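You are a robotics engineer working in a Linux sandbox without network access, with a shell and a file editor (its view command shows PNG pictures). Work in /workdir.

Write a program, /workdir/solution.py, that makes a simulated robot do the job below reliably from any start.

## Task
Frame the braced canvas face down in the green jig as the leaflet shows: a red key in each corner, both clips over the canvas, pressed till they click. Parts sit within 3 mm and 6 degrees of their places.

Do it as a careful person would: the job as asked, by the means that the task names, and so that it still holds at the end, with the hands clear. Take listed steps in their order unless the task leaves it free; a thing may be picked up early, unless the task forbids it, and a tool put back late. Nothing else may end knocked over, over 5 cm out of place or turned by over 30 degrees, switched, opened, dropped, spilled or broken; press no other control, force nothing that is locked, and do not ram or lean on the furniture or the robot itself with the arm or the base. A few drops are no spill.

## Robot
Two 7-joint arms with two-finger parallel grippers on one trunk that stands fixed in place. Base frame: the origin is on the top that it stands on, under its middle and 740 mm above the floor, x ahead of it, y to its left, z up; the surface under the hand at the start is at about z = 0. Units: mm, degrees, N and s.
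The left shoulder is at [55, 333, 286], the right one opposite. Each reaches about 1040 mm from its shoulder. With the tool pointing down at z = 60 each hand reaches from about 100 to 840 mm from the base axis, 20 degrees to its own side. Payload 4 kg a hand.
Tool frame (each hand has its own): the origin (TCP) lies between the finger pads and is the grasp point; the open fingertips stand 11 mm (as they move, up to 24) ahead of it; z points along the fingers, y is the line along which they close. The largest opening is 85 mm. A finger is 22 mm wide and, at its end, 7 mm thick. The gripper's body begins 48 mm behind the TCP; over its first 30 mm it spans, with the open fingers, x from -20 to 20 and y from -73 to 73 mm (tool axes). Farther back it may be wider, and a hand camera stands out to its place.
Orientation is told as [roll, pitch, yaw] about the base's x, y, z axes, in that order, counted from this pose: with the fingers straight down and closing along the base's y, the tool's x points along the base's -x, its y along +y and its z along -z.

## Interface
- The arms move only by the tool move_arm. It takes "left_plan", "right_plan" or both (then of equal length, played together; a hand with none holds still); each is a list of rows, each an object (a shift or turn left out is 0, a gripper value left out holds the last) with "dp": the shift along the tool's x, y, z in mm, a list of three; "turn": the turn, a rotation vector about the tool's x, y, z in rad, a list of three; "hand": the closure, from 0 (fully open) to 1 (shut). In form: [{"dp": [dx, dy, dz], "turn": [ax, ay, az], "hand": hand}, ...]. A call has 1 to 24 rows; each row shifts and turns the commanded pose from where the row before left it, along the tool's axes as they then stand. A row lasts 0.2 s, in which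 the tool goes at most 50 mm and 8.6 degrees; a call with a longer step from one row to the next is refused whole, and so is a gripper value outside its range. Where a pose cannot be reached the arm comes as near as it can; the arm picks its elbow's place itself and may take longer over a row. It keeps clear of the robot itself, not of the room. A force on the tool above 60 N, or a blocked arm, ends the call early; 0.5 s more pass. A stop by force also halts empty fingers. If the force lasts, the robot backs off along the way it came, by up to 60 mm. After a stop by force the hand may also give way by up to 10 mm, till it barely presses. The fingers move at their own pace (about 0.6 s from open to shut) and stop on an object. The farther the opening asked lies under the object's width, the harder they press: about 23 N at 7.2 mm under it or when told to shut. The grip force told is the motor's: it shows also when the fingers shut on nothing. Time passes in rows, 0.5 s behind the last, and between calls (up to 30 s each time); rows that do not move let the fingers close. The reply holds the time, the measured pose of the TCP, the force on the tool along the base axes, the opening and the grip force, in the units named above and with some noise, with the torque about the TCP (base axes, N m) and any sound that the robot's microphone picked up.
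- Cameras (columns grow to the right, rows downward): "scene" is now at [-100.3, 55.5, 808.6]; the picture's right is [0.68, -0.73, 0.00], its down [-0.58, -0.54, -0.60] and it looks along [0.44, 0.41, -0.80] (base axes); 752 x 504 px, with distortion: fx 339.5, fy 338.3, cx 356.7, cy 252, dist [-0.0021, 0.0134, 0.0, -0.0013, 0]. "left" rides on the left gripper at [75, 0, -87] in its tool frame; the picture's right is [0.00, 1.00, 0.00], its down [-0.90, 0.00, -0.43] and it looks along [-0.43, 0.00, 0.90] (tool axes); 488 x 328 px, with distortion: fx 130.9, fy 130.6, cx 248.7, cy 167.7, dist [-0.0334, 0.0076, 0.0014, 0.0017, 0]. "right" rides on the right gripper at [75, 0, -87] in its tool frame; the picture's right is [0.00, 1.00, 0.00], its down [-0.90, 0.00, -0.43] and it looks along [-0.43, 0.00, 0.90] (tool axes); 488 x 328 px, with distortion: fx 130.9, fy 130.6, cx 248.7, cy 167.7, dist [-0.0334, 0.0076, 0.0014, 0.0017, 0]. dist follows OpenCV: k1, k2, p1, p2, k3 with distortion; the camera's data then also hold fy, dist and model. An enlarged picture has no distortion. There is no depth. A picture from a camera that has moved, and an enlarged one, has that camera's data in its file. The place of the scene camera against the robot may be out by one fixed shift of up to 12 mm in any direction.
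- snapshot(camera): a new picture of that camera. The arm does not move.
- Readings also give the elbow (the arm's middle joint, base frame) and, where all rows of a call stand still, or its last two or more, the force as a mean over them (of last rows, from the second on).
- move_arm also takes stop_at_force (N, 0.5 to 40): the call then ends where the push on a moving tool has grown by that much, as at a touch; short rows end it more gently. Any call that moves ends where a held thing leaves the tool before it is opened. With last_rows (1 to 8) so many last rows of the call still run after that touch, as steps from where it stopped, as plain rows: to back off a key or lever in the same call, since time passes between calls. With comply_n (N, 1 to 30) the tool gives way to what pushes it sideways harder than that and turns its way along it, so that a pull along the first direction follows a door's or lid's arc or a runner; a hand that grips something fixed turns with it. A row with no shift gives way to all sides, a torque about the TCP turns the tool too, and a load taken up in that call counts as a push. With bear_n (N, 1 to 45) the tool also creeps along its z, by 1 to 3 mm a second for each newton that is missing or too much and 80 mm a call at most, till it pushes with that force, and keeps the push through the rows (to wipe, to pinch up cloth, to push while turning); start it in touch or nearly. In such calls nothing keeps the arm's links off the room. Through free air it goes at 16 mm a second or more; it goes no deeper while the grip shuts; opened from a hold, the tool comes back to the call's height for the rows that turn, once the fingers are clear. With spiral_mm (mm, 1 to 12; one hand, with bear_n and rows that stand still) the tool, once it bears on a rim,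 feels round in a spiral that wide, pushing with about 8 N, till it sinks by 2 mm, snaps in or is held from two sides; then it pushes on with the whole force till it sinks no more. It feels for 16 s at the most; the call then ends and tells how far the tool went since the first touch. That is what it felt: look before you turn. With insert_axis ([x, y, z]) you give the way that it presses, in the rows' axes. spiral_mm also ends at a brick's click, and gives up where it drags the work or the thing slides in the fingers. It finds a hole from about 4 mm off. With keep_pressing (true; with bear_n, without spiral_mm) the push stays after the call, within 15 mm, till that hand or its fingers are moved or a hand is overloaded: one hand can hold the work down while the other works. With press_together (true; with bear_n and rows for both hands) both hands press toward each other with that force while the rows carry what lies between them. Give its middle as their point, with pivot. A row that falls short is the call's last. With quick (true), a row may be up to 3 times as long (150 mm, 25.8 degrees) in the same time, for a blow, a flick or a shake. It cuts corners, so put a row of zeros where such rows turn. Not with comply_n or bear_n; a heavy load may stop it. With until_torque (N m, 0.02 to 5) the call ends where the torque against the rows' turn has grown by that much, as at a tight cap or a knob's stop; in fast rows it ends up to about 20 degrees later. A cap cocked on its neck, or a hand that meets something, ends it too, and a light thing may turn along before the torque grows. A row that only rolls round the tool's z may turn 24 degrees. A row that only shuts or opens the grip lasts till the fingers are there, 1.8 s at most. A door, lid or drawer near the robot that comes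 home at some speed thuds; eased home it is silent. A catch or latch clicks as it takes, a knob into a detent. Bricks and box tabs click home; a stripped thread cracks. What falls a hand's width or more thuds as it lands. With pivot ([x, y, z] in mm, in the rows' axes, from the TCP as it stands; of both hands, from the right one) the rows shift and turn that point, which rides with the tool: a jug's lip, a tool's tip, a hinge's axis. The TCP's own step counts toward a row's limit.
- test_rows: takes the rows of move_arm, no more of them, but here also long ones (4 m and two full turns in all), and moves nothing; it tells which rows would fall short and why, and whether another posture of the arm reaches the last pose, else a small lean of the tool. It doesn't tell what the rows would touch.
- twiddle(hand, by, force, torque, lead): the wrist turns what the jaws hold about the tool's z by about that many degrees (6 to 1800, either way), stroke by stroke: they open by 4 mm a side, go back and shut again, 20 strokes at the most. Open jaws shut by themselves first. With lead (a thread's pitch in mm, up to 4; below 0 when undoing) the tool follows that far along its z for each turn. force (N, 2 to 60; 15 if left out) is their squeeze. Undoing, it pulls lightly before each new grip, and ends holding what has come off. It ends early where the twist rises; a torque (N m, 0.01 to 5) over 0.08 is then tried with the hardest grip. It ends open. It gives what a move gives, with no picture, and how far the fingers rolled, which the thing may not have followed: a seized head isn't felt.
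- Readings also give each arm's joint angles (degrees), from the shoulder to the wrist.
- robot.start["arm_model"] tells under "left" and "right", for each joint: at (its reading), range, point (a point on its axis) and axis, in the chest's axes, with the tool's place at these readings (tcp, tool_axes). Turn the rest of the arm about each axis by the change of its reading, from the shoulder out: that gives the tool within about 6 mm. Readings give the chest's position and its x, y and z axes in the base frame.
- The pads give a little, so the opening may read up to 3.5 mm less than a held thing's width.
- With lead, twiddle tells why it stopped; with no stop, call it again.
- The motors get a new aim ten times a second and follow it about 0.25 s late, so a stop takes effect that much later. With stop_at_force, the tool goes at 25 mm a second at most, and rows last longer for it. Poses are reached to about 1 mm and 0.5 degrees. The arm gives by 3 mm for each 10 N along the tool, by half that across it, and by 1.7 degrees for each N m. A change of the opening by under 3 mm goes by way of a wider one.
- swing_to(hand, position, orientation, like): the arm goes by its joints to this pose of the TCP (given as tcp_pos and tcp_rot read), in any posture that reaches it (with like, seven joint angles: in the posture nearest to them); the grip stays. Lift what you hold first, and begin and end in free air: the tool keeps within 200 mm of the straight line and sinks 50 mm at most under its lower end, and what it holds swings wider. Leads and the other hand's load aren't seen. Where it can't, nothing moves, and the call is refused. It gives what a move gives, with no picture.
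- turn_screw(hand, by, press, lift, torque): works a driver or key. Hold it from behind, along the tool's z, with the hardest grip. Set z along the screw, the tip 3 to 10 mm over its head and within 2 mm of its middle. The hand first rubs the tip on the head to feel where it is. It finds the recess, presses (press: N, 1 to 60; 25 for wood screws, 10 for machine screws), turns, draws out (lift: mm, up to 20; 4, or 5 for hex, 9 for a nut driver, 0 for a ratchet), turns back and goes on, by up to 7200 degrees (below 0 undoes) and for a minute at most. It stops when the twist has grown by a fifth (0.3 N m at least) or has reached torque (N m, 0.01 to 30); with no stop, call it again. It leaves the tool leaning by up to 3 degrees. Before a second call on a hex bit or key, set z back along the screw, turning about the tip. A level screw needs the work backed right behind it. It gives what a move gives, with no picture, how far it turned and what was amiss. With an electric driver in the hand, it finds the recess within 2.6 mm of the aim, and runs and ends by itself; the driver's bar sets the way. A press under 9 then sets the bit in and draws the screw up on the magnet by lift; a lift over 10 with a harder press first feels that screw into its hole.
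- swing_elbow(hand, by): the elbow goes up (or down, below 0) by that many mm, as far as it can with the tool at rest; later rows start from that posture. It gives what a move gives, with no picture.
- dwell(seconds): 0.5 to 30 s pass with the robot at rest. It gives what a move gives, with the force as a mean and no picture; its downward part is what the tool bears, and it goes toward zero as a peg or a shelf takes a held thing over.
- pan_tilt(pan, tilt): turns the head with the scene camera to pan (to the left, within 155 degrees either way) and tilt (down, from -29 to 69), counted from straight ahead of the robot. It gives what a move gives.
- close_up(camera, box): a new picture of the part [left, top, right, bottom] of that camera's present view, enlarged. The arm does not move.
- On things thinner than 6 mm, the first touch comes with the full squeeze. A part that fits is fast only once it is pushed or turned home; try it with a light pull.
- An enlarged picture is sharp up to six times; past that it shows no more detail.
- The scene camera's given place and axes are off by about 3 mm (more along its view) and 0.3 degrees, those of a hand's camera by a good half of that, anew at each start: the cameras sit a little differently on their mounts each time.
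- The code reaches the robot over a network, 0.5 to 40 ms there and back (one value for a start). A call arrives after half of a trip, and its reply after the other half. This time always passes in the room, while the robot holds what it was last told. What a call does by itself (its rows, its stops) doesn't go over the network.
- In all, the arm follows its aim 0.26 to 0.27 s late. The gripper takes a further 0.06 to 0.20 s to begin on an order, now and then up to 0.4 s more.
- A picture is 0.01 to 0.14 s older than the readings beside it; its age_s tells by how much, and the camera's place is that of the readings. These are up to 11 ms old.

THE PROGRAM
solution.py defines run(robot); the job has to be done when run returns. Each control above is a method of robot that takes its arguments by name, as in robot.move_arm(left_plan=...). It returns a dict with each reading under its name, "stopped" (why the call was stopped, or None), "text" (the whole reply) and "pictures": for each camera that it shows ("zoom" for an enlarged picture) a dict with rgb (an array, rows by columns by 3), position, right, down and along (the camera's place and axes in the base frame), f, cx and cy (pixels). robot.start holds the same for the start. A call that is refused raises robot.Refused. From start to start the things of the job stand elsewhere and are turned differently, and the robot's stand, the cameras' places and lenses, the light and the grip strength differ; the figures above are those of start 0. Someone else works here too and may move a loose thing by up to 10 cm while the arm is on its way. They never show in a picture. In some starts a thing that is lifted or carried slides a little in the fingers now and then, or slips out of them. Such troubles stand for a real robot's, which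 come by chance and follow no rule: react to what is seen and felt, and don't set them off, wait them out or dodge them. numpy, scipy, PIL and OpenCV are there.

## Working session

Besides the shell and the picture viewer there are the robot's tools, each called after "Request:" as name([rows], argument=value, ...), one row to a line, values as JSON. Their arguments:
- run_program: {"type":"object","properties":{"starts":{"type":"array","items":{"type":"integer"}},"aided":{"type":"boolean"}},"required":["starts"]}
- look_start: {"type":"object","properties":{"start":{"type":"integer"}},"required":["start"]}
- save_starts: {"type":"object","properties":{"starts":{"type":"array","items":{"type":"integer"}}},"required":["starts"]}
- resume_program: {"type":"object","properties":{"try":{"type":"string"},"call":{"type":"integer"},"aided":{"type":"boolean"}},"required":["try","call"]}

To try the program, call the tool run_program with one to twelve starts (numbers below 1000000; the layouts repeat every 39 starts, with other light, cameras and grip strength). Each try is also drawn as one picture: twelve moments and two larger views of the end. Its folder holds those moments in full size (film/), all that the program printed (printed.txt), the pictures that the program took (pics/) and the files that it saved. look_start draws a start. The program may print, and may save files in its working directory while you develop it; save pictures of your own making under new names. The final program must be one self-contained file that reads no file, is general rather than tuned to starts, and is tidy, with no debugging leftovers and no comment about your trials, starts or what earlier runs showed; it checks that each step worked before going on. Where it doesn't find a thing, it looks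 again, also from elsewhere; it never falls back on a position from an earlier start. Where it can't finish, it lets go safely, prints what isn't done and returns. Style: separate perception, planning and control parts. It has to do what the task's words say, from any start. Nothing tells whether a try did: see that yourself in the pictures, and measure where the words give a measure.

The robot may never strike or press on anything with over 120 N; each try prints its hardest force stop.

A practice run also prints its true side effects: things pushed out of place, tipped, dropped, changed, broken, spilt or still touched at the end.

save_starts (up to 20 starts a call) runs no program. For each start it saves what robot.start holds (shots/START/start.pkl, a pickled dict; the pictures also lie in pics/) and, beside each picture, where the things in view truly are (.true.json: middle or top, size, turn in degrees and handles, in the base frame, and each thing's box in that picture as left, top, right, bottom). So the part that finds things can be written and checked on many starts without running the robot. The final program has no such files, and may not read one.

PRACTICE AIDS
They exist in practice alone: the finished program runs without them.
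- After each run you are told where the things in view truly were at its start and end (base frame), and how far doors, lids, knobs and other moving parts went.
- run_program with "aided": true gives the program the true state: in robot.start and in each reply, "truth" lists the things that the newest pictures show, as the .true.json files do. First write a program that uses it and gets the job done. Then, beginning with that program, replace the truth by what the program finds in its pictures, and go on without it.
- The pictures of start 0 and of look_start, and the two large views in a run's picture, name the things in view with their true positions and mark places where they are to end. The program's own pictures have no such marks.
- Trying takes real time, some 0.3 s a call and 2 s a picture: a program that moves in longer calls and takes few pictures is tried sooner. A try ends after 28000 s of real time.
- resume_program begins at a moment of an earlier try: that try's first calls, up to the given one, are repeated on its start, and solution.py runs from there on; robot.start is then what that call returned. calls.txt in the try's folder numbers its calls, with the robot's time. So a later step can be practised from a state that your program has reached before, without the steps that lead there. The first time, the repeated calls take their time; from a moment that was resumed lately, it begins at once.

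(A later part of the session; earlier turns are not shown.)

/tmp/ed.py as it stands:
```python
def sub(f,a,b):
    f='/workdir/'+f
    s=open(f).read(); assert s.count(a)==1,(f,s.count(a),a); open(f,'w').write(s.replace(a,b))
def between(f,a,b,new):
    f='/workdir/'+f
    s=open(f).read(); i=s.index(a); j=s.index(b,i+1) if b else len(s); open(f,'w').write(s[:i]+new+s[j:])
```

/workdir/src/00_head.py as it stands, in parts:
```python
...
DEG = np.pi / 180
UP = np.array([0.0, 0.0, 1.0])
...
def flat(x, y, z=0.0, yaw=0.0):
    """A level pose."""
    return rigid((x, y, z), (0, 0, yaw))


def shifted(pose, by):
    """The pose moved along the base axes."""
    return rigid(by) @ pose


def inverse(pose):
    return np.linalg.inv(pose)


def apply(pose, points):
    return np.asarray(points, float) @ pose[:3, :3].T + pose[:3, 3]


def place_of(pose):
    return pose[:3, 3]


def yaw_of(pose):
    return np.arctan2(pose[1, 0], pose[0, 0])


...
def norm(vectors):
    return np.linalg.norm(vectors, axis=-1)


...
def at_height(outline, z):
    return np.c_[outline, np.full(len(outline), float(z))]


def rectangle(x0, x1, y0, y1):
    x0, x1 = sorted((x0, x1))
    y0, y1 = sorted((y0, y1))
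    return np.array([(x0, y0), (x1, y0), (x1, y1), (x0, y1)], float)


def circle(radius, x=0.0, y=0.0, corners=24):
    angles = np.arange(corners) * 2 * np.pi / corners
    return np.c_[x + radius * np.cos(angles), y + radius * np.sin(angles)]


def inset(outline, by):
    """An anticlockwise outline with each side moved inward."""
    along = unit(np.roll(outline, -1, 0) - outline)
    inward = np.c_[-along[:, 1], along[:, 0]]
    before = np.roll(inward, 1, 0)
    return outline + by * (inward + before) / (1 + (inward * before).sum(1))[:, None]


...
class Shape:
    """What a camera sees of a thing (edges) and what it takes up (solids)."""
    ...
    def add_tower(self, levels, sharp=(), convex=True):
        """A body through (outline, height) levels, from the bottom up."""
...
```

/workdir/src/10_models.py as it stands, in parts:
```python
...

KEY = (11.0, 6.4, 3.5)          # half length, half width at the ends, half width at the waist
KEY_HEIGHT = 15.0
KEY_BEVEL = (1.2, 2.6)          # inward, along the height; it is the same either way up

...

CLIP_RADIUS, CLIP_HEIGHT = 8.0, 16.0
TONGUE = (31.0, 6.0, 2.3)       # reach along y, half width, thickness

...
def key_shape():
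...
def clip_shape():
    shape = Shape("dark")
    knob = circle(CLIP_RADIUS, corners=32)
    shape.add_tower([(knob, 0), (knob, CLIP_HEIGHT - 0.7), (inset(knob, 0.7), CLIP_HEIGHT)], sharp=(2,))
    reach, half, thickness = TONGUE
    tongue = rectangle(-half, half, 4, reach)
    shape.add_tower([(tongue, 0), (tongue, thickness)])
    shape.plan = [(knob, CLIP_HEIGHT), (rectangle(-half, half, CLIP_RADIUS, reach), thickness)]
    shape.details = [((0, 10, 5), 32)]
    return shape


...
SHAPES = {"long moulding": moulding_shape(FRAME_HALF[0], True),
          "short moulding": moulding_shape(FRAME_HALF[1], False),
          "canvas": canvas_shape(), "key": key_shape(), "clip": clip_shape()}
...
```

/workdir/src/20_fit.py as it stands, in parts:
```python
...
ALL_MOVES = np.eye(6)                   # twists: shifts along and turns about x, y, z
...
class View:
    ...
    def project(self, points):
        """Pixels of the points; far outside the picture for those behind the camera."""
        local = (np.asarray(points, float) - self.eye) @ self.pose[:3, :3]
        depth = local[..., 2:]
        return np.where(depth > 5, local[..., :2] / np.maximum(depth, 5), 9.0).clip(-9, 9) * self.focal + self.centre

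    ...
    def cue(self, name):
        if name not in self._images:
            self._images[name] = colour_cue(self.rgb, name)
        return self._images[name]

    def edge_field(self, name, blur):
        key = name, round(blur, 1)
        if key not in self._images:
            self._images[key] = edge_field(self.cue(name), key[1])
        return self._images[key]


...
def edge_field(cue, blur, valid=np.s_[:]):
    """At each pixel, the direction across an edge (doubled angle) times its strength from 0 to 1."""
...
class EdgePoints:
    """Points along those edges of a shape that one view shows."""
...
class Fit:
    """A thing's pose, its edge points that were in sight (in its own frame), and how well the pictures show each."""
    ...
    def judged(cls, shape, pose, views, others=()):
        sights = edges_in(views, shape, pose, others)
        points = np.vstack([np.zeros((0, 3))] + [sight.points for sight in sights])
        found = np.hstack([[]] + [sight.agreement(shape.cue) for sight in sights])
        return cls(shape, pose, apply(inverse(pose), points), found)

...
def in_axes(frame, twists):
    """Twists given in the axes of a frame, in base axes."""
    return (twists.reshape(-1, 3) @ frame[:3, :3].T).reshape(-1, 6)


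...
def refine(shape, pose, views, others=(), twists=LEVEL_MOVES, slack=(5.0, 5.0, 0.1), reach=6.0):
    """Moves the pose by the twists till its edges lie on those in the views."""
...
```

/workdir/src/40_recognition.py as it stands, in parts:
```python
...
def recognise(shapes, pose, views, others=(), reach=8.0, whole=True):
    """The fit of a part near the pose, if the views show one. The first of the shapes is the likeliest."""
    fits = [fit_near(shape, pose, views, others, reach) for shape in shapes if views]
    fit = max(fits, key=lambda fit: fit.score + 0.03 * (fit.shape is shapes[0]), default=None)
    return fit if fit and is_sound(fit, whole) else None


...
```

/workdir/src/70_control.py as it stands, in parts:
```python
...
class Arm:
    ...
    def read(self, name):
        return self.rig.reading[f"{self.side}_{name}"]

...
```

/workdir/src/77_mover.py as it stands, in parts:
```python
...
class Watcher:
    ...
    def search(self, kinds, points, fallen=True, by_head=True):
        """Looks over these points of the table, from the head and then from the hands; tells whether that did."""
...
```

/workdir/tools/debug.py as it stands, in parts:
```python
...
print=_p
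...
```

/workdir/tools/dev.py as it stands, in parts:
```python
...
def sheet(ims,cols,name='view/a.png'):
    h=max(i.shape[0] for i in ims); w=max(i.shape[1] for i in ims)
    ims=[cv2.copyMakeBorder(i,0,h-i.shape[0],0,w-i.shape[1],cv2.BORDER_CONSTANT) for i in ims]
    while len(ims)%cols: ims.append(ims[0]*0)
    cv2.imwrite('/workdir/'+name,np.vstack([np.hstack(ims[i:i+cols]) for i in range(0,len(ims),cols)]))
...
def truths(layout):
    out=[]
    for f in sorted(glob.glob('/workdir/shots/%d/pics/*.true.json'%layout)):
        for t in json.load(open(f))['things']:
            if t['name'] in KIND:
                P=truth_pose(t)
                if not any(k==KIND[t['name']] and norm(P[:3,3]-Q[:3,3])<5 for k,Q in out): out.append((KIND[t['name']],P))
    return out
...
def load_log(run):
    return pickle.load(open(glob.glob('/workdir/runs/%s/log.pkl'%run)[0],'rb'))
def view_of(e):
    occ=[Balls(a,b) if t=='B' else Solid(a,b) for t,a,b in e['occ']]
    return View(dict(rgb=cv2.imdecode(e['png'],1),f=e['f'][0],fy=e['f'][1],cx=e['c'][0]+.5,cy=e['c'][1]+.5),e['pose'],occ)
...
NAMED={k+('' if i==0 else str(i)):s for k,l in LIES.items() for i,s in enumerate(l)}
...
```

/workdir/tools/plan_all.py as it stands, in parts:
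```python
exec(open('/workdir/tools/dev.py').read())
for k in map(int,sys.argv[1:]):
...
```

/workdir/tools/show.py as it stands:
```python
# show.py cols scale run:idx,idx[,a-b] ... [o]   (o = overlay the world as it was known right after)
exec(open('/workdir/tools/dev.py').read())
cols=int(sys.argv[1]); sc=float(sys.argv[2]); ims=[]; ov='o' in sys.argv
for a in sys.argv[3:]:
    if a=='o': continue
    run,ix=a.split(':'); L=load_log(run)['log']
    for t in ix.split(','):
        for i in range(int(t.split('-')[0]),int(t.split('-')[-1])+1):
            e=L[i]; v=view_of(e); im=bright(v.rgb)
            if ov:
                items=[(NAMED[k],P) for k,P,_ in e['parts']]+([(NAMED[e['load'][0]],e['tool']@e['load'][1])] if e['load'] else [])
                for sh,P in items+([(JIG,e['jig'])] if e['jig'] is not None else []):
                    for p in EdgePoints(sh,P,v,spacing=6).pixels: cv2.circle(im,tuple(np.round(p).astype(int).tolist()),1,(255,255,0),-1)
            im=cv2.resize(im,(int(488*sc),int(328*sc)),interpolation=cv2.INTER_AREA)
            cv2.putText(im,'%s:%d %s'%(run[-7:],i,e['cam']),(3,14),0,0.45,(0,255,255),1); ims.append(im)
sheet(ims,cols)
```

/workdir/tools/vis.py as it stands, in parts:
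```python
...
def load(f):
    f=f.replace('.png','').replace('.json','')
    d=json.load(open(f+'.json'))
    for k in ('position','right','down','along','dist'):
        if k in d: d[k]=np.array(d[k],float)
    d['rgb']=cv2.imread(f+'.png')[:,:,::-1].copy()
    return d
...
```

View /workdir/view/a.png

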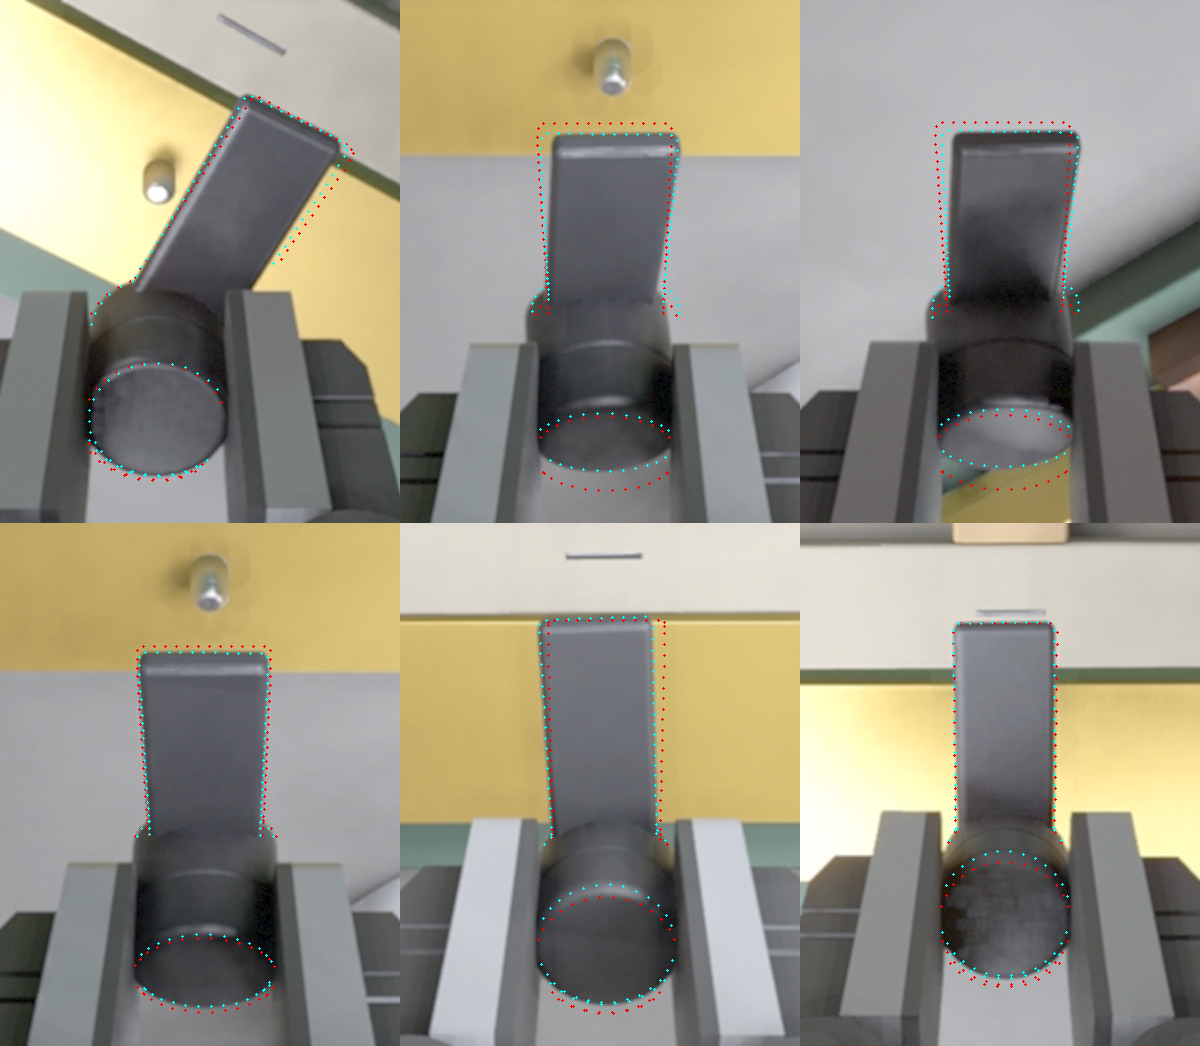

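```bash
cd /workdir && sed -n '80,131p' runs/019_start47/trace.txt | cut -c1-190
```

```text
[ 348|214] FITTED key 0 (0.0 0.9 0.0|180.0) 93
[ 348|214] PLAN key right (318.5 55.0 0.0|-4.0) -> None (363.7 119.9 0.0|-45.2) lean -24 gc 4.6 open 40 cost 5.4 9.0s
[ 362|217]   rec key OK (318.7 55.3 0.0|-3.9) d (0.1 0.4 0.0|0.1) 0.85:0.85 alt 0.72 0.22 [94]
[ 367|220]   grip 21.9 F 40 err [-0.1 -0.8  0.3]
[ 370|221] STOPPED move_arm stopped in row 6 (right hand): the held thing left the tool; the commanded pose is now the measured one [array([318.3,  59.6, 111.5])]
[ 370|221] Setback: stopped in row 6 (right hand): the held thing left the tool; the commanded pose is now the measured one
[ 370|223]   rec key1 OK (330.0 132.8 0.0|144.1) d (-3.5 -0.6 0.0|80.0) 0.79:0.79 alt 0.39 0.40 [96]
[ 370|223] FOUND True 11 cpu 1
[ 370|223] PLAN key1 right (330.0 132.8 0.0|144.1) -> None (283.9 200.1 20.7|135.0 t72) lean -12 gc 0.7 open 40 cost 2.2 10.0s
[ 385|226]   rec key1 OK (329.8 132.8 0.0|144.1) d (0.2 0.2 0.0|-0.0) 0.84:0.84 alt 0.51 0.25 [97]
[ 391|229]   grip 21.9 F 39 err [-0.1 -0.2  0.2]
[ 410|233]   inhand key1 0.88:0.88 (-0.2 -0.0 0.4|-0.0 0.2 0.0) [98]
[ 412|234] STOPPED move_arm stopped in row 10 (right hand): the held thing left the tool; the commanded pose is now the measured one [array([302.2, 181.6,  50.7])]
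[ 412|234] Setback: stopped in row 10 (right hand): the held thing left the tool; the commanded pose is now the measured one
[ 414|238]   rec key1 OK (217.9 257.4 0.0|-19.6) d (0.1 -0.4 0.0|-1.0) 0.88:0.88 alt 0.56 0.25 [101]
[ 414|238] FOUND True 11 cpu 1
[ 414|238] PLAN key1 right (217.9 257.4 0.0|-19.6) -> None (604.2 279.2 20.7|0.0 t72) lean -12 gc 0.7 open 40 cost 3.2 3.5s
[ 431|242]   rec key1 OK (217.7 257.2 0.0|-19.7) d (-0.2 -0.3 0.0|-0.1) 0.86:0.86 alt 0.52 0.26 [102]
[ 437|245]   grip 22.1 F 39 err [-1.3 -0.  -0.2]
[ 444|249]   inhand key1 0.76:0.76 (-0.5 -0.1 -0.2|-0.0 0.2 -0.0) [103]
[ 451|251]   lower left -13.4 part-seat (-12.8 0.8 -4.1|-0.0 0.0 0.1) F [-0.5  0.5  2. ]
[ 454|255]   rec key OK (593.6 278.7 0.0|-90.1) d (0.0 -0.2 0.0|0.1) 0.79:0.79 alt 0.55 0.37 [105]
[ 454|255] FOUND True 11 cpu 1
[ 454|255] PLAN key left (593.6 278.7 0.0|-90.1) -> 3 (213.2 -206.7 18.5|134.9) lean 0 gc 0.0 open 40 cost 1.8 0.4s
[ 466|260]   rec key OK (593.7 278.8 0.0|-90.4) d (-0.1 0.1 0.0|-0.3) 0.83:0.83 alt 0.45 0.09 [106]
[ 472|264] Setback: the fingers closed to 0 mm at a key
[ 474|265] PLAN key left (593.7 278.8 0.0|-90.4) -> 3 (213.2 -206.7 18.5|134.9) lean 0 gc 0.0 open 40 cost 0.8 0.5s
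[ 475|267]   rec key NO (593.7 278.8 0.0|-90.4) d (0.0 0.0 0.0|0.0) 0.00:0.00 alt 0.00 0.00 [107]
[ 475|267] Setback: a key is not where it was seen
[ 478|275]   rec key OK (545.5 338.0 0.0|-86.6) d (0.0 0.8 0.0|2.1) 0.82:0.82 alt 0.66 0.21 [114]
[ 478|275] FOUND True 11 cpu 3
[ 478|275] PLAN key left (545.5 338.0 0.0|-86.6) -> 3 (213.2 -206.7 18.5|134.9) lean 0 gc 0.0 open 40 cost 0.6 0.7s
[ 482|277]   rec key OK (544.5 339.2 0.0|-85.1) d (-1.2 -1.0 0.0|1.5) 0.82:0.82 alt 0.45 0.15 [115]
[ 487|280]   grip 22.1 F 40 err [ 0.5  0.2 -0. ]
[ 494|284]   inhand key 0.77:0.77 (-0.0 -0.0 0.3|0.1 -0.1 -0.1) [116]
[ 494|285]   frame (-0.6 -0.9 0.0|0.1) (-0.0 -0.1 0.0|0.2) (1.0 -0.2 0.0|-0.3) (-0.9 -1.3 0.0|-0.1) [117]
[ 501|289]   lower left 0.0 part-seat (-0.0 0.6 0.0|0.1 -0.0 -0.0) F [-1.   3.1  7.3]
[ 508|294]   press 0.3 F [0.1 1.1 0.9]
[ 510|296]   key seen True [118]
[ 510|296] FITTED key 3 (0.2 -0.6 0.0|-179.9) 118
[ 512|297] see [295.1 -99.9   0. ] 3 left 119
[ 512|300]   frame (0.0 -0.4 0.0|0.0) (0.8 0.0 0.0|0.1) (1.3 0.2 0.0|-0.3) (-1.1 -0.2 0.0|-0.0) [119, 120, 121]
[ 512|300] PLAN canvas right (218.7 -525.0 0.0|-0.9) -> 0 (294.5 -100.2 18.5|89.8) lean -12 gc 0.7 open 36 cost 3.0 1.7s
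[ 524|309]   rec canvas OK (218.1 -522.5 -0.4|-0.8) d (-0.7 2.6 -0.4|0.1) 0.93:0.93 0.91 0.91 0.91  122..126
[ 532|312]   grip 17.6 F 40 err [ 0.1 -0.  -1. ]
[ 536|314] STOPPED swing_to stopped (right hand): the held thing left the tool; the commanded pose is now the measured one [array([ 332. , -175.3,  102.1])]
[ 536|314] Setback: stopped (right hand): the held thing left the tool; the commanded pose is now the measured one
[ 536|317]   rec canvas OK (328.8 -384.7 -0.5|37.7) d (-0.0 -0.0 -0.5|-0.0) 0.77:0.69 0.75 0.77 0.66  [127, 128, 129]
[ 536|317] FOUND True 11 cpu 2
[ 536|317] PLAN canvas right (328.8 -384.7 0.0|37.7) -> 0 (294.5 -100.2 18.5|89.8) lean 0 gc 0.0 open 36 cost 1.0 1.3s
[ 543|324]   rec canvas OK (329.3 -384.7 -0.5|37.7) d (0.3 -0.3 -0.5|-0.0) 0.95:0.91 0.91 0.94 0.93  130..134
[ 551|327]   grip 18.1 F 40 err [-0.2  0.6 -0.5]
```

```bash
cd /workdir && cat > /tmp/t22.py <<'E'
exec(open('/workdir/tools/dev.py').read())
L=load_log('019_start45')['log']
ims=[]
for i in (105,106):
    e=L[i]; v=view_of(e); sh=SHAPES['key']; P=e['tool']@e['load'][1]
    f=Fit.judged(sh,P,[v]); print(f.score, np.round(f.found,1))
    c=v.cue('red')[...,0]; ef=v.edge_field('red',1.0)
    ims+= [cv2.cvtColor(np.clip(c*200,0,255).astype(np.uint8),cv2.COLOR_GRAY2BGR),cv2.cvtColor(np.clip(norm(ef)*255,0,255).astype(np.uint8),cv2.COLOR_GRAY2BGR)]
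    for p in EdgePoints(sh,P,v).pixels: cv2.circle(ims[-1],tuple(np.round(p).astype(int).tolist()),0,(0,0,255),-1)
sheet(ims,2)
E
python3 /tmp/t22.py
cat > /tmp/t23.py <<'E'
exec(open('/workdir/tools/dev.py').read())
D=[]
for run,hand,table in (('019_start0',(121,140),(120,124,136,139,143,153,154)),('019_start47',(144,149),(143,147,148,152))):
    L=load_log(run)['log']
    for i in hand: e=L[i]; D.append((view_of(e),e['tool']@e['load'][1],e['tool']))
    for i in table:
        e=L[i]; v=view_of(e); ps=[P for k,P,_ in L[min(i+1,len(L)-1)]['parts']+e['parts'] if k=='clip']
        P=min(ps,key=lambda P:norm(v.project(place_of(P))-v.size/2)); f=recognise([SHAPES['clip']],P,[v],reach=6,whole=False)
        if f: D.append((v,f.pose,None))
print(len(D))
def mk(R,H,b,reach,half,th,z0):
    shape=Shape('dark'); knob=circle(R,corners=32)
    shape.add_tower([(knob,0),(knob,H-b),(inset(knob,b),H)],sharp=(2,))
    t=rectangle(-half,half,4,reach); shape.add_tower([(t,z0),(t,z0+th)]); shape.details=[((0,10,5),32)]
    return shape
def ev(p):
    sh=mk(*p); s=[]
    for v,P,T in D:
        f=refine(sh,P,[v],(),in_axes(T,ALL_MOVES),(0.7,0.4,0.3,0.01,0.01,0.3),reach=6) if T is not None else refine(sh,P,[v],reach=4)
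        s.append(f.score)
    return np.array(s)
w=np.array([2 if T is not None else 1 for *_,T in D])
p=np.array([8,16,.7,31,6,2.3,0.]); best=ev(p); print(best)
st=np.array([.15,.4,.25,.3,.15,.3,.3])
for it in range(3):
    for j in range(7):
        for s in (-1,1):
            while True:
                q=p.copy(); q[j]+=s*st[j]
                if q[2]<.1: break
                r=ev(q)
                if r@w>best@w+0.005: p,best=q,r
                else: break
    print(p,best,flush=True)
E
timeout 500 python3 /tmp/t23.py
```

```text
0.4768759691675873 [ 0.6  0.6  0.5  0.5  0.5  0.5  0.5  0.5  0.4  0.4  0.6  0.6  0.6  0.6  0.6  0.6  0.6  0.7  0.7  0.5  0.2  1.   0.9  0.9  0.9  0.9  0.9  0.9  0.7  0.7  0.5  0.4  0.5  0.1  0.   0.  -0.   0.   0.
  0.   0.5  0.4]
0.7053617338337418 [ 0.9  0.9  0.9  0.9  0.9  0.9  0.9  0.9  0.8  0.7  0.8  0.8  0.8  0.8  0.9  0.9  0.9  0.8  0.9  0.8  0.5  0.9  0.9  0.9  0.9  0.9  0.9  0.9  0.9  0.9  0.8  0.8  0.8  0.8  0.7  0.6  0.1  0.  -0.
  0.   0.8  0.7  0.3]
15
[0.52 0.49 0.69 0.7  0.69 0.7  0.69 0.78 0.76 0.58 0.57 0.64 0.8  0.71 0.76]
[ 7.7  15.6   0.45 30.4   5.7   2.    0.3 ] [0.77 0.76 0.77 0.87 0.8  0.77 0.79 0.84 0.81 0.75 0.77 0.73 0.84 0.77 0.86]
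[ 7.7  15.6   0.45 30.4   5.7   1.7   0.3 ] [0.78 0.75 0.77 0.87 0.8  0.77 0.79 0.84 0.81 0.74 0.77 0.73 0.84 0.77 0.86]
[ 7.7  15.6   0.45 30.4   5.7   1.7   0.3 ] [0.78 0.75 0.77 0.87 0.8  0.77 0.79 0.84 0.81 0.74 0.77 0.73 0.84 0.77 0.86]
```

View /workdir/view/a.png

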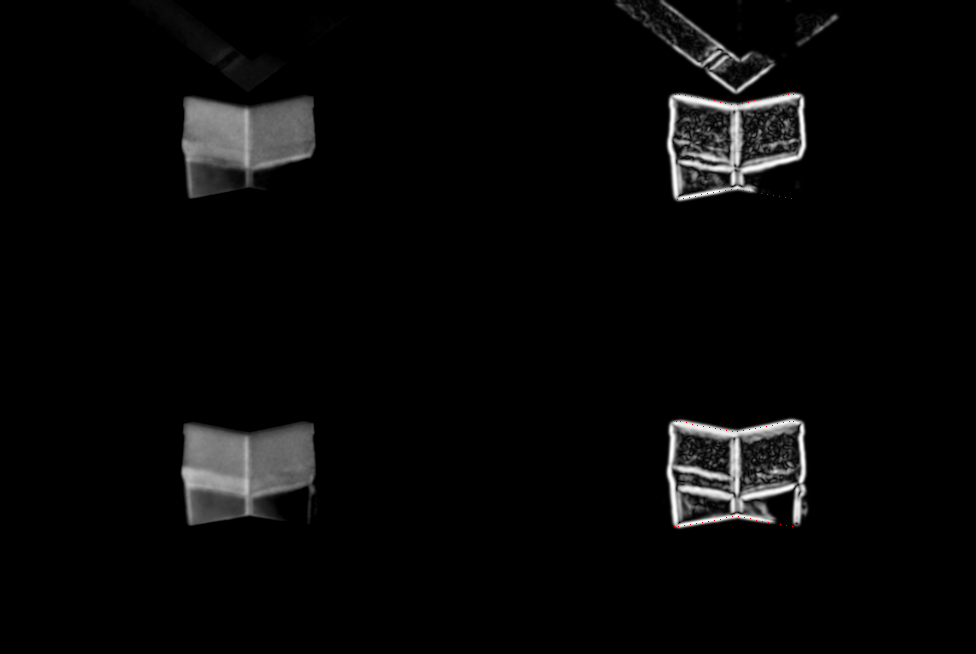

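```bash
cd /workdir && cat > /tmp/t24.py <<'E'
exec(open('/workdir/tools/dev.py').read())
D=[]
for run in ('019_start0','019_start47','019_start42','019_start45'):
    L=load_log(run)['log']; n=m=0
    for line in open('runs/%s/trace.txt'%run):
        r=re.search(r'inhand key .*\[(\d+)\]$',line)
        if r and n<5:
            e=L[int(r.group(1))]; D.append((view_of(e),e['tool']@e['load'][1],e['tool'])); n+=1
        r=re.search(r'rec key OK \((\S+) (\S+) \S+\|(\S+)\).* alt .*\[(\d+)\]$',line)
        if r and m<4:
            x,y,yaw=map(float,r.groups()[:3]); D.append((view_of(L[int(r.group(4))]),flat(x,y,0,yaw*DEG),None)); m+=1
print(len(D))
def mk(a,b,c,H,bi,bh):
    global KEY,KEY_HEIGHT,KEY_BEVEL
    KEY=(a,b,c); KEY_HEIGHT=H; KEY_BEVEL=(bi,bh); return key_shape()
def ev(p):
    sh=mk(*p); s=[]
    for v,P,T in D:
        f=refine(sh,P,[v],(),in_axes(T,ALL_MOVES),(0.7,0.4,0.3,0.01,0.01,0.01),reach=6) if T is not None else refine(sh,P,[v],reach=4)
        s.append(f.score)
    return np.array(s)
h=np.array([T is not None for *_,T in D])
p=np.array([11,6.4,3.5,15,1.2,2.6]); best=ev(p); print(best[h],best[~h])
st=np.array([.15,.15,.15,.25,.2,.4])
for it in range(2):
    for j in range(6):
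        for s in (-1,1):
            while True:
                q=p.copy(); q[j]+=s*st[j]
                if q[4]<.1: break
                r=ev(q)
                if r.sum()>best.sum()+0.03: p,best=q,r
                else: break
    print(p,best[h],best[~h],flush=True)
E
timeout 550 python3 /tmp/t24.py
```

```text
32
[0.62 0.62 0.54 0.66 0.76 0.69 0.72 0.6  0.75 0.76 0.7  0.86 0.67 0.57 0.65 0.56 0.44] [0.73 0.73 0.74 0.71 0.72 0.85 0.86 0.88 0.88 0.86 0.86 0.76 0.79 0.83 0.8 ]
[10.85  6.1   3.35 15.    1.2   2.2 ] [0.8  0.83 0.13 0.72 0.8  0.85 0.83 0.78 0.86 0.84 0.89 0.87 0.74 0.8  0.74 0.72 0.62] [0.75 0.76 0.76 0.75 0.7  0.87 0.87 0.84 0.87 0.84 0.86 0.83 0.83 0.86 0.85]
[10.85  6.1   3.35 15.    1.2   2.2 ] [0.8  0.83 0.13 0.72 0.8  0.85 0.83 0.78 0.86 0.84 0.89 0.87 0.74 0.8  0.74 0.72 0.62] [0.75 0.76 0.76 0.75 0.7  0.87 0.87 0.84 0.87 0.84 0.86 0.83 0.83 0.86 0.85]
```

```bash
cd /workdir && cat > /tmp/t25.py <<'E'
exec(open('/workdir/tools/dev.py').read())
JJ=pickle.load(open('/workdir/tools/jigs.pkl','rb'))
im=np.full((900,1400,3),255,np.uint8)
col={'key':(0,0,255),'clip':(0,0,0),'long moulding':(0,180,220),'short moulding':(0,200,0),'canvas':(255,0,0)}
def px(p): return (int(p[0]+700),int(480-p[1]))
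for k in range(20):
    x,y=JJ[k][:2,3]; J=flat(round((x-45)/50)*50+45,round(y/50)*50 if x<320 else y,0,-np.pi/2)
    print(k,J[:2,3].round(),end='; ')
    for kind,P in truths(k):
        Q=inverse(J)@P; sh=SHAPES[kind]
        for o,_ in sh.plan[:2 if kind=='clip' else 1]:
            cv2.polylines(im,[np.array([px(p) for p in apply(Q,at_height(o,0))])],True,col[kind],1)
    for b in ((60,330),(60,-330),(0,0)): cv2.circle(im,px(apply(inverse(J),(*b,0))),46,(160,160,160),1)
cv2.rectangle(im,px((-147,-121)),px((147,121)),(0,120,0),2); cv2.rectangle(im,px((-600,-375)),px((680,445)),(0,0,0),1)
cv2.imwrite('view/b.png',im)
E
python3 /tmp/t25.py
```

```text
0 [295. 400.]; 1 [ 295. -100.]; 2 [295. 300.]; 3 [295.   0.]; 4 [345. 221.]; 5 [295. 300.]; 6 [245. 350.]; 7 [ 295. -100.]; 8 [ 295. -100.]; 9 [ 295. -100.]; 10 [295.   0.]; 11 [ 295. -100.]; 12 [295. 300.]; 13 [295.   0.]; 14 [295. 400.]; 15 [295. 300.]; 16 [295. 400.]; 17 [295. -50.]; 18 [345. 213.]; 19 [ 295. -100.]; 
```

View /workdir/view/b.png

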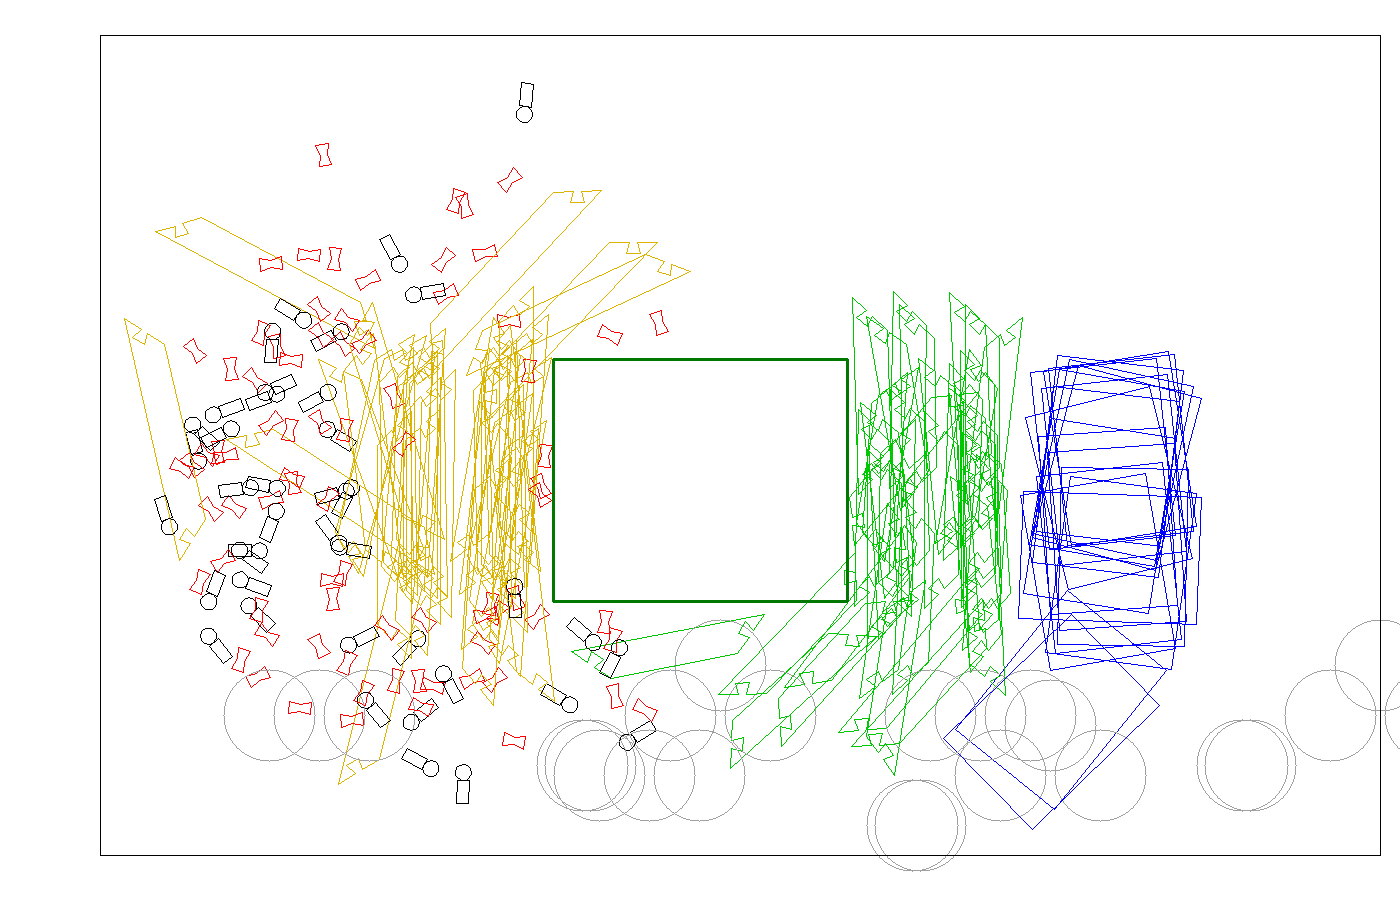

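```bash
cd /workdir && cat > /tmp/ed1.py <<'E'
exec(open('/tmp/ed.py').read())
f='src/10_models.py'
sub(f,"KEY = (11.0, 6.4, 3.5) ","KEY = (10.9, 6.1, 3.35)")
sub(f,"KEY_BEVEL = (1.2, 2.6)","KEY_BEVEL = (1.2, 2.2)")
sub(f,"CLIP_RADIUS, CLIP_HEIGHT = 8.0, 16.0","CLIP_RADIUS, CLIP_HEIGHT, CLIP_BEVEL = 7.75, 15.6, 0.45")
sub(f,"TONGUE = (31.0, 6.0, 2.3)       # reach along y, half width, thickness","TONGUE = (30.4, 5.7, 2.0)       # reach along y, half width, thickness")
sub(f,"""[(knob, 0), (knob, CLIP_HEIGHT - 0.7), (inset(knob, 0.7), CLIP_HEIGHT)], sharp=(2,))""","""[(knob, 0), (knob, CLIP_HEIGHT - CLIP_BEVEL), (inset(knob, CLIP_BEVEL), CLIP_HEIGHT)], sharp=(2,))""")
sub(f,"shape.add_tower([(tongue, 0), (tongue, thickness)])","shape.add_tower([(tongue, 0.3), (tongue, thickness)])")
E
python3 /tmp/ed1.py; cat > /tmp/t26.py <<'E'
exec(open('/workdir/tools/dev.py').read())
JJ=pickle.load(open('/workdir/tools/jigs.pkl','rb'))
for k in (4,18): print(k,JJ[k][:2,3],yaw_of(JJ[k])/DEG)
import glob
for run in sorted(glob.glob('runs/019_*')):
    L=load_log(run[5:])['log']
    for line in open(run+'/trace.txt'):
        r=re.search(r'inhand (key|clip) .*\[(\d+)\]$',line)
        if r and not (run.endswith('45') and int(r.group(2))>106):
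            e=L[int(r.group(2))]; v=view_of(e); sh=NAMED[e['load'][0]]; T=e['tool']; P=T@e['load'][1]
            slack=(0.7,0.4,1.0,0.01,0.01,0.3 if sh is SHAPES['clip'] else 0.01)
            out=['%.2f'%Fit.judged(sh,P,[v]).score]
            for s in (0,5,8,11):
                f=refine(sh,shifted(P,-s*UP),[v],(),in_axes(T,ALL_MOVES),slack,reach=9); out.append('%.2f%s'%(f.score,np.round(apply(inverse(T),place_of(f.pose))-place_of(e['load'][1]),1)[[0,2]]))
            print(run[-7:],r.group(1),r.group(2),*out)
E
python3 /tmp/t26.py
```

```text
4 [351.69 220.8 ] -134.71781931922553
18 [341.88 212.92] -135.35817964729776
_start0 key 86 0.71 0.81[0.1 0.2] -0.08[0.1 5.2] 0.05[-0.1  7.8] 0.10[ 0.3 11.4]
_start0 key 91 0.82 0.83[-0.1  0.1] 0.06[-0.1  4.9] 0.06[-0.  8.] 0.10[ 0.1 11.2]
_start0 key 95 0.13 0.79[0.8 1.3] -0.06[1.2 5.1] 0.05[1.6 7.7] 0.05[ 2.2 10.6]
_start0 key 99 0.68 0.71[-0.1  0.4] 0.08[0.9 4.5] -0.05[1.8 8. ] -0.01[1.7 9.9]
_start0 key 101 0.64 0.81[0.2 0.2] -0.02[-0.1  4.9] 0.05[0.3 8.4] 0.10[ 0.3 11.4]
_start0 clip 121 0.55 0.79[ 0.5 -0.3] 0.58[-0.9  3.7] 0.16[0.3 8.3] -0.03[-0.  10.9]
_start0 clip 137 0.35 0.50[-0.1 -0.2] 0.24[1.9 4.3] 0.10[3.4 7.4] 0.09[4.  9.6]
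_start0 clip 138 0.34 0.55[0.1 0.3] 0.23[2.  4.5] 0.17[3.5 7.4] 0.15[ 4.7 10.3]
_start0 clip 140 0.72 0.74[-0.   0.3] 0.20[2.  4.4] 0.17[3. 7.] 0.09[ 4.5 10.1]
start42 key 68 0.57 0.84[-0.2 -0.3] -0.05[0.1 5.2] 0.00[-0.2  7.8] 0.05[-0.1 11. ]
start42 key 72 0.05 0.89[0.8 1. ] 0.03[1.2 5.1] 0.09[1.7 7.8] 0.11[ 2.  10.4]
start42 key 76 0.53 0.88[-0.1 -0.5] -0.03[0.1 5.1] 0.04[0. 8.] 0.06[-0.1 10.9]
start45 key 76 0.63 0.74[0.2 0.2] -0.07[0.2 5.3] 0.03[0.1 8.1] 0.06[ 0. 11.]
start45 key 80 0.70 0.80[-0.3  0. ] -0.01[0.3 5.4] 0.02[-0.   7.9] 0.07[ 0.1 11.2]
start45 key 84 0.44 0.61[0.5 0.9] 0.77[-2.6  4.7] 0.84[-4.5  7. ] 0.85[-6.2  9.3]
start45 key 88 0.40 0.75[0.3 0.4] -0.01[0. 5.] 0.01[0.2 8.4] 0.07[ 0.1 11.2]
start45 key 90 0.61 0.63[-0.1  0.2] 0.08[1.1 4.9] 0.11[1.6 7.8] 0.01[ 2.3 10.8]
start45 key 91 0.74 0.77[ 0.2 -0.2] 0.03[0.9 4.7] 0.10[1.6 7.8] 0.04[ 2.2 10.6]
start45 key 93 0.59 0.52[-0.1 -0.1] 0.06[0.9 4.6] 0.10[1.5 7.7] 0.04[ 1.9 10.2]
start45 key 94 0.56 0.77[0.4 0.2] 0.03[1.1 5. ] 0.08[1.8 8.1] 0.02[ 2.  10.3]
start45 key 96 0.52 0.63[-0.3 -0.1] 0.07[1.  4.8] 0.13[1.5 7.6] 0.03[ 2.2 10.6]
start45 key 97 0.45 0.77[0.5 0.3] 0.01[1.  4.9] 0.07[1.7 7.9] 0.04[ 1.9 10.3]
start45 key 99 0.59 0.50[-0.1 -0.2] 0.07[1.  4.7] 0.11[1.6 7.7] 0.01[ 2.3 10.8]
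start45 key 100 0.64 0.74[0.3 0.1] 0.02[1.  4.9] 0.09[1.8 8. ] 0.05[ 2.6 11.1]
start45 key 102 0.57 0.62[-0.2  0.1] 0.09[0.8 4.5] 0.09[1.3 7.4] 0.04[ 2.6 11.2]
start45 key 103 0.68 0.78[-0.1 -0.1] 0.03[0.9 4.7] 0.10[1.6 7.8] 0.02[ 2.4 11. ]
start45 key 105 0.57 0.50[-0.3 -0.4] 0.07[0.9 4.7] 0.11[1.6 7.8] 0.00[ 2.3 10.8]
start45 key 106 0.74 0.76[ 0.2 -0.1] 0.02[1.  4.8] 0.09[1.7 8. ] 0.02[ 2.5 11. ]
start47 key 83 0.52 0.85[0.2 0.3] 0.15[-0.7  4. ] 0.02[-0.1  7.8] 0.03[-0.1 10.8]
start47 key 87 0.67 0.82[0.2 0.2] -0.10[0.1 5.1] 0.01[0.2 8.3] 0.03[-0.1 10.7]
start47 key 91 0.63 0.85[-0.2  0.8] 0.11[2.  4.5] 0.11[3.1 7. ] 0.03[4.3 9.8]
start47 key 116 0.77 0.85[0.1 0.1] -0.03[0.2 5.3] 0.04[0.2 8.2] 0.05[-0.1 10.9]
start47 clip 144 0.35 0.75[ 0.9 -0.1] 0.42[-0.2  4.6] 0.21[-0.2  7.6] 0.17[-0.1 10.9]
start47 clip 149 0.62 0.77[0.7 0.1] 0.52[-1.4  4.4] 0.40[-2.   7.6] 0.32[-2.4 10.5]
```

```bash
cd /workdir && grep -n -B3 -A9 "inhand key.*\[84\]" runs/019_start45/trace.txt | cut -c1-170; grep -c Setback runs/019_start45/trace.txt; python3 tools/show.py 2 1.2 019_start45:84,86 o
```

```text
69-[ 325|185] PLAN key left (49.1 790.8 0.0|-63.4) -> 2 (164.0 455.9 18.5|-134.8) lean 36 gc 3.7 open 40 cost 6.8 2.1s
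70-[ 343|189]   rec key OK (48.1 791.3 0.0|-62.2) d (-0.9 -0.7 0.0|1.1) 0.84:0.84 alt 0.39 0.24 [83]
71-[ 349|192]   grip 22.1 F 29 err [-0.2 -0.7 -0.1]
72:[ 353|195]   inhand key 0.77:0.77 (-6.3 0.2 9.1|-0.0 -0.0 0.1) [84]
73-[ 353|196]   frame (-0.1 -1.0 0.0|-0.1) (-0.6 0.6 0.0|0.2) (-0.7 0.0 0.0|-0.0) (-0.4 -0.0 0.0|0.0) [85]
74-[ 359|199]   lower left -0.1 part-seat (-0.3 0.2 -0.1|-0.0 0.1 0.1) F [-0.3 -0.1  1.7]
75-[ 366|204]   press 0.1 F [-0.2  0.2  1. ]
76-[ 367|205]   key seen False []
77-[ 371|206] see [164.  456.5  33.5] 1 left 86
78-[ 371|207]   key seen True [86]
79-[ 371|207] FITTED key 2 (-0.5 0.1 0.0|0.1) 86
80-[ 371|207] PLAN key left (62.6 702.3 0.0|-20.4) -> None (389.7 45.5 0.0|-89.9) lean 0 gc 0.0 open 40 cost 1.7 3.0s
81-[ 381|210]   rec key OK (61.6 702.2 0.0|-22.2) d (-0.9 -0.4 0.0|-1.8) 0.80:0.80 alt 0.45 0.18 [87]
14
```

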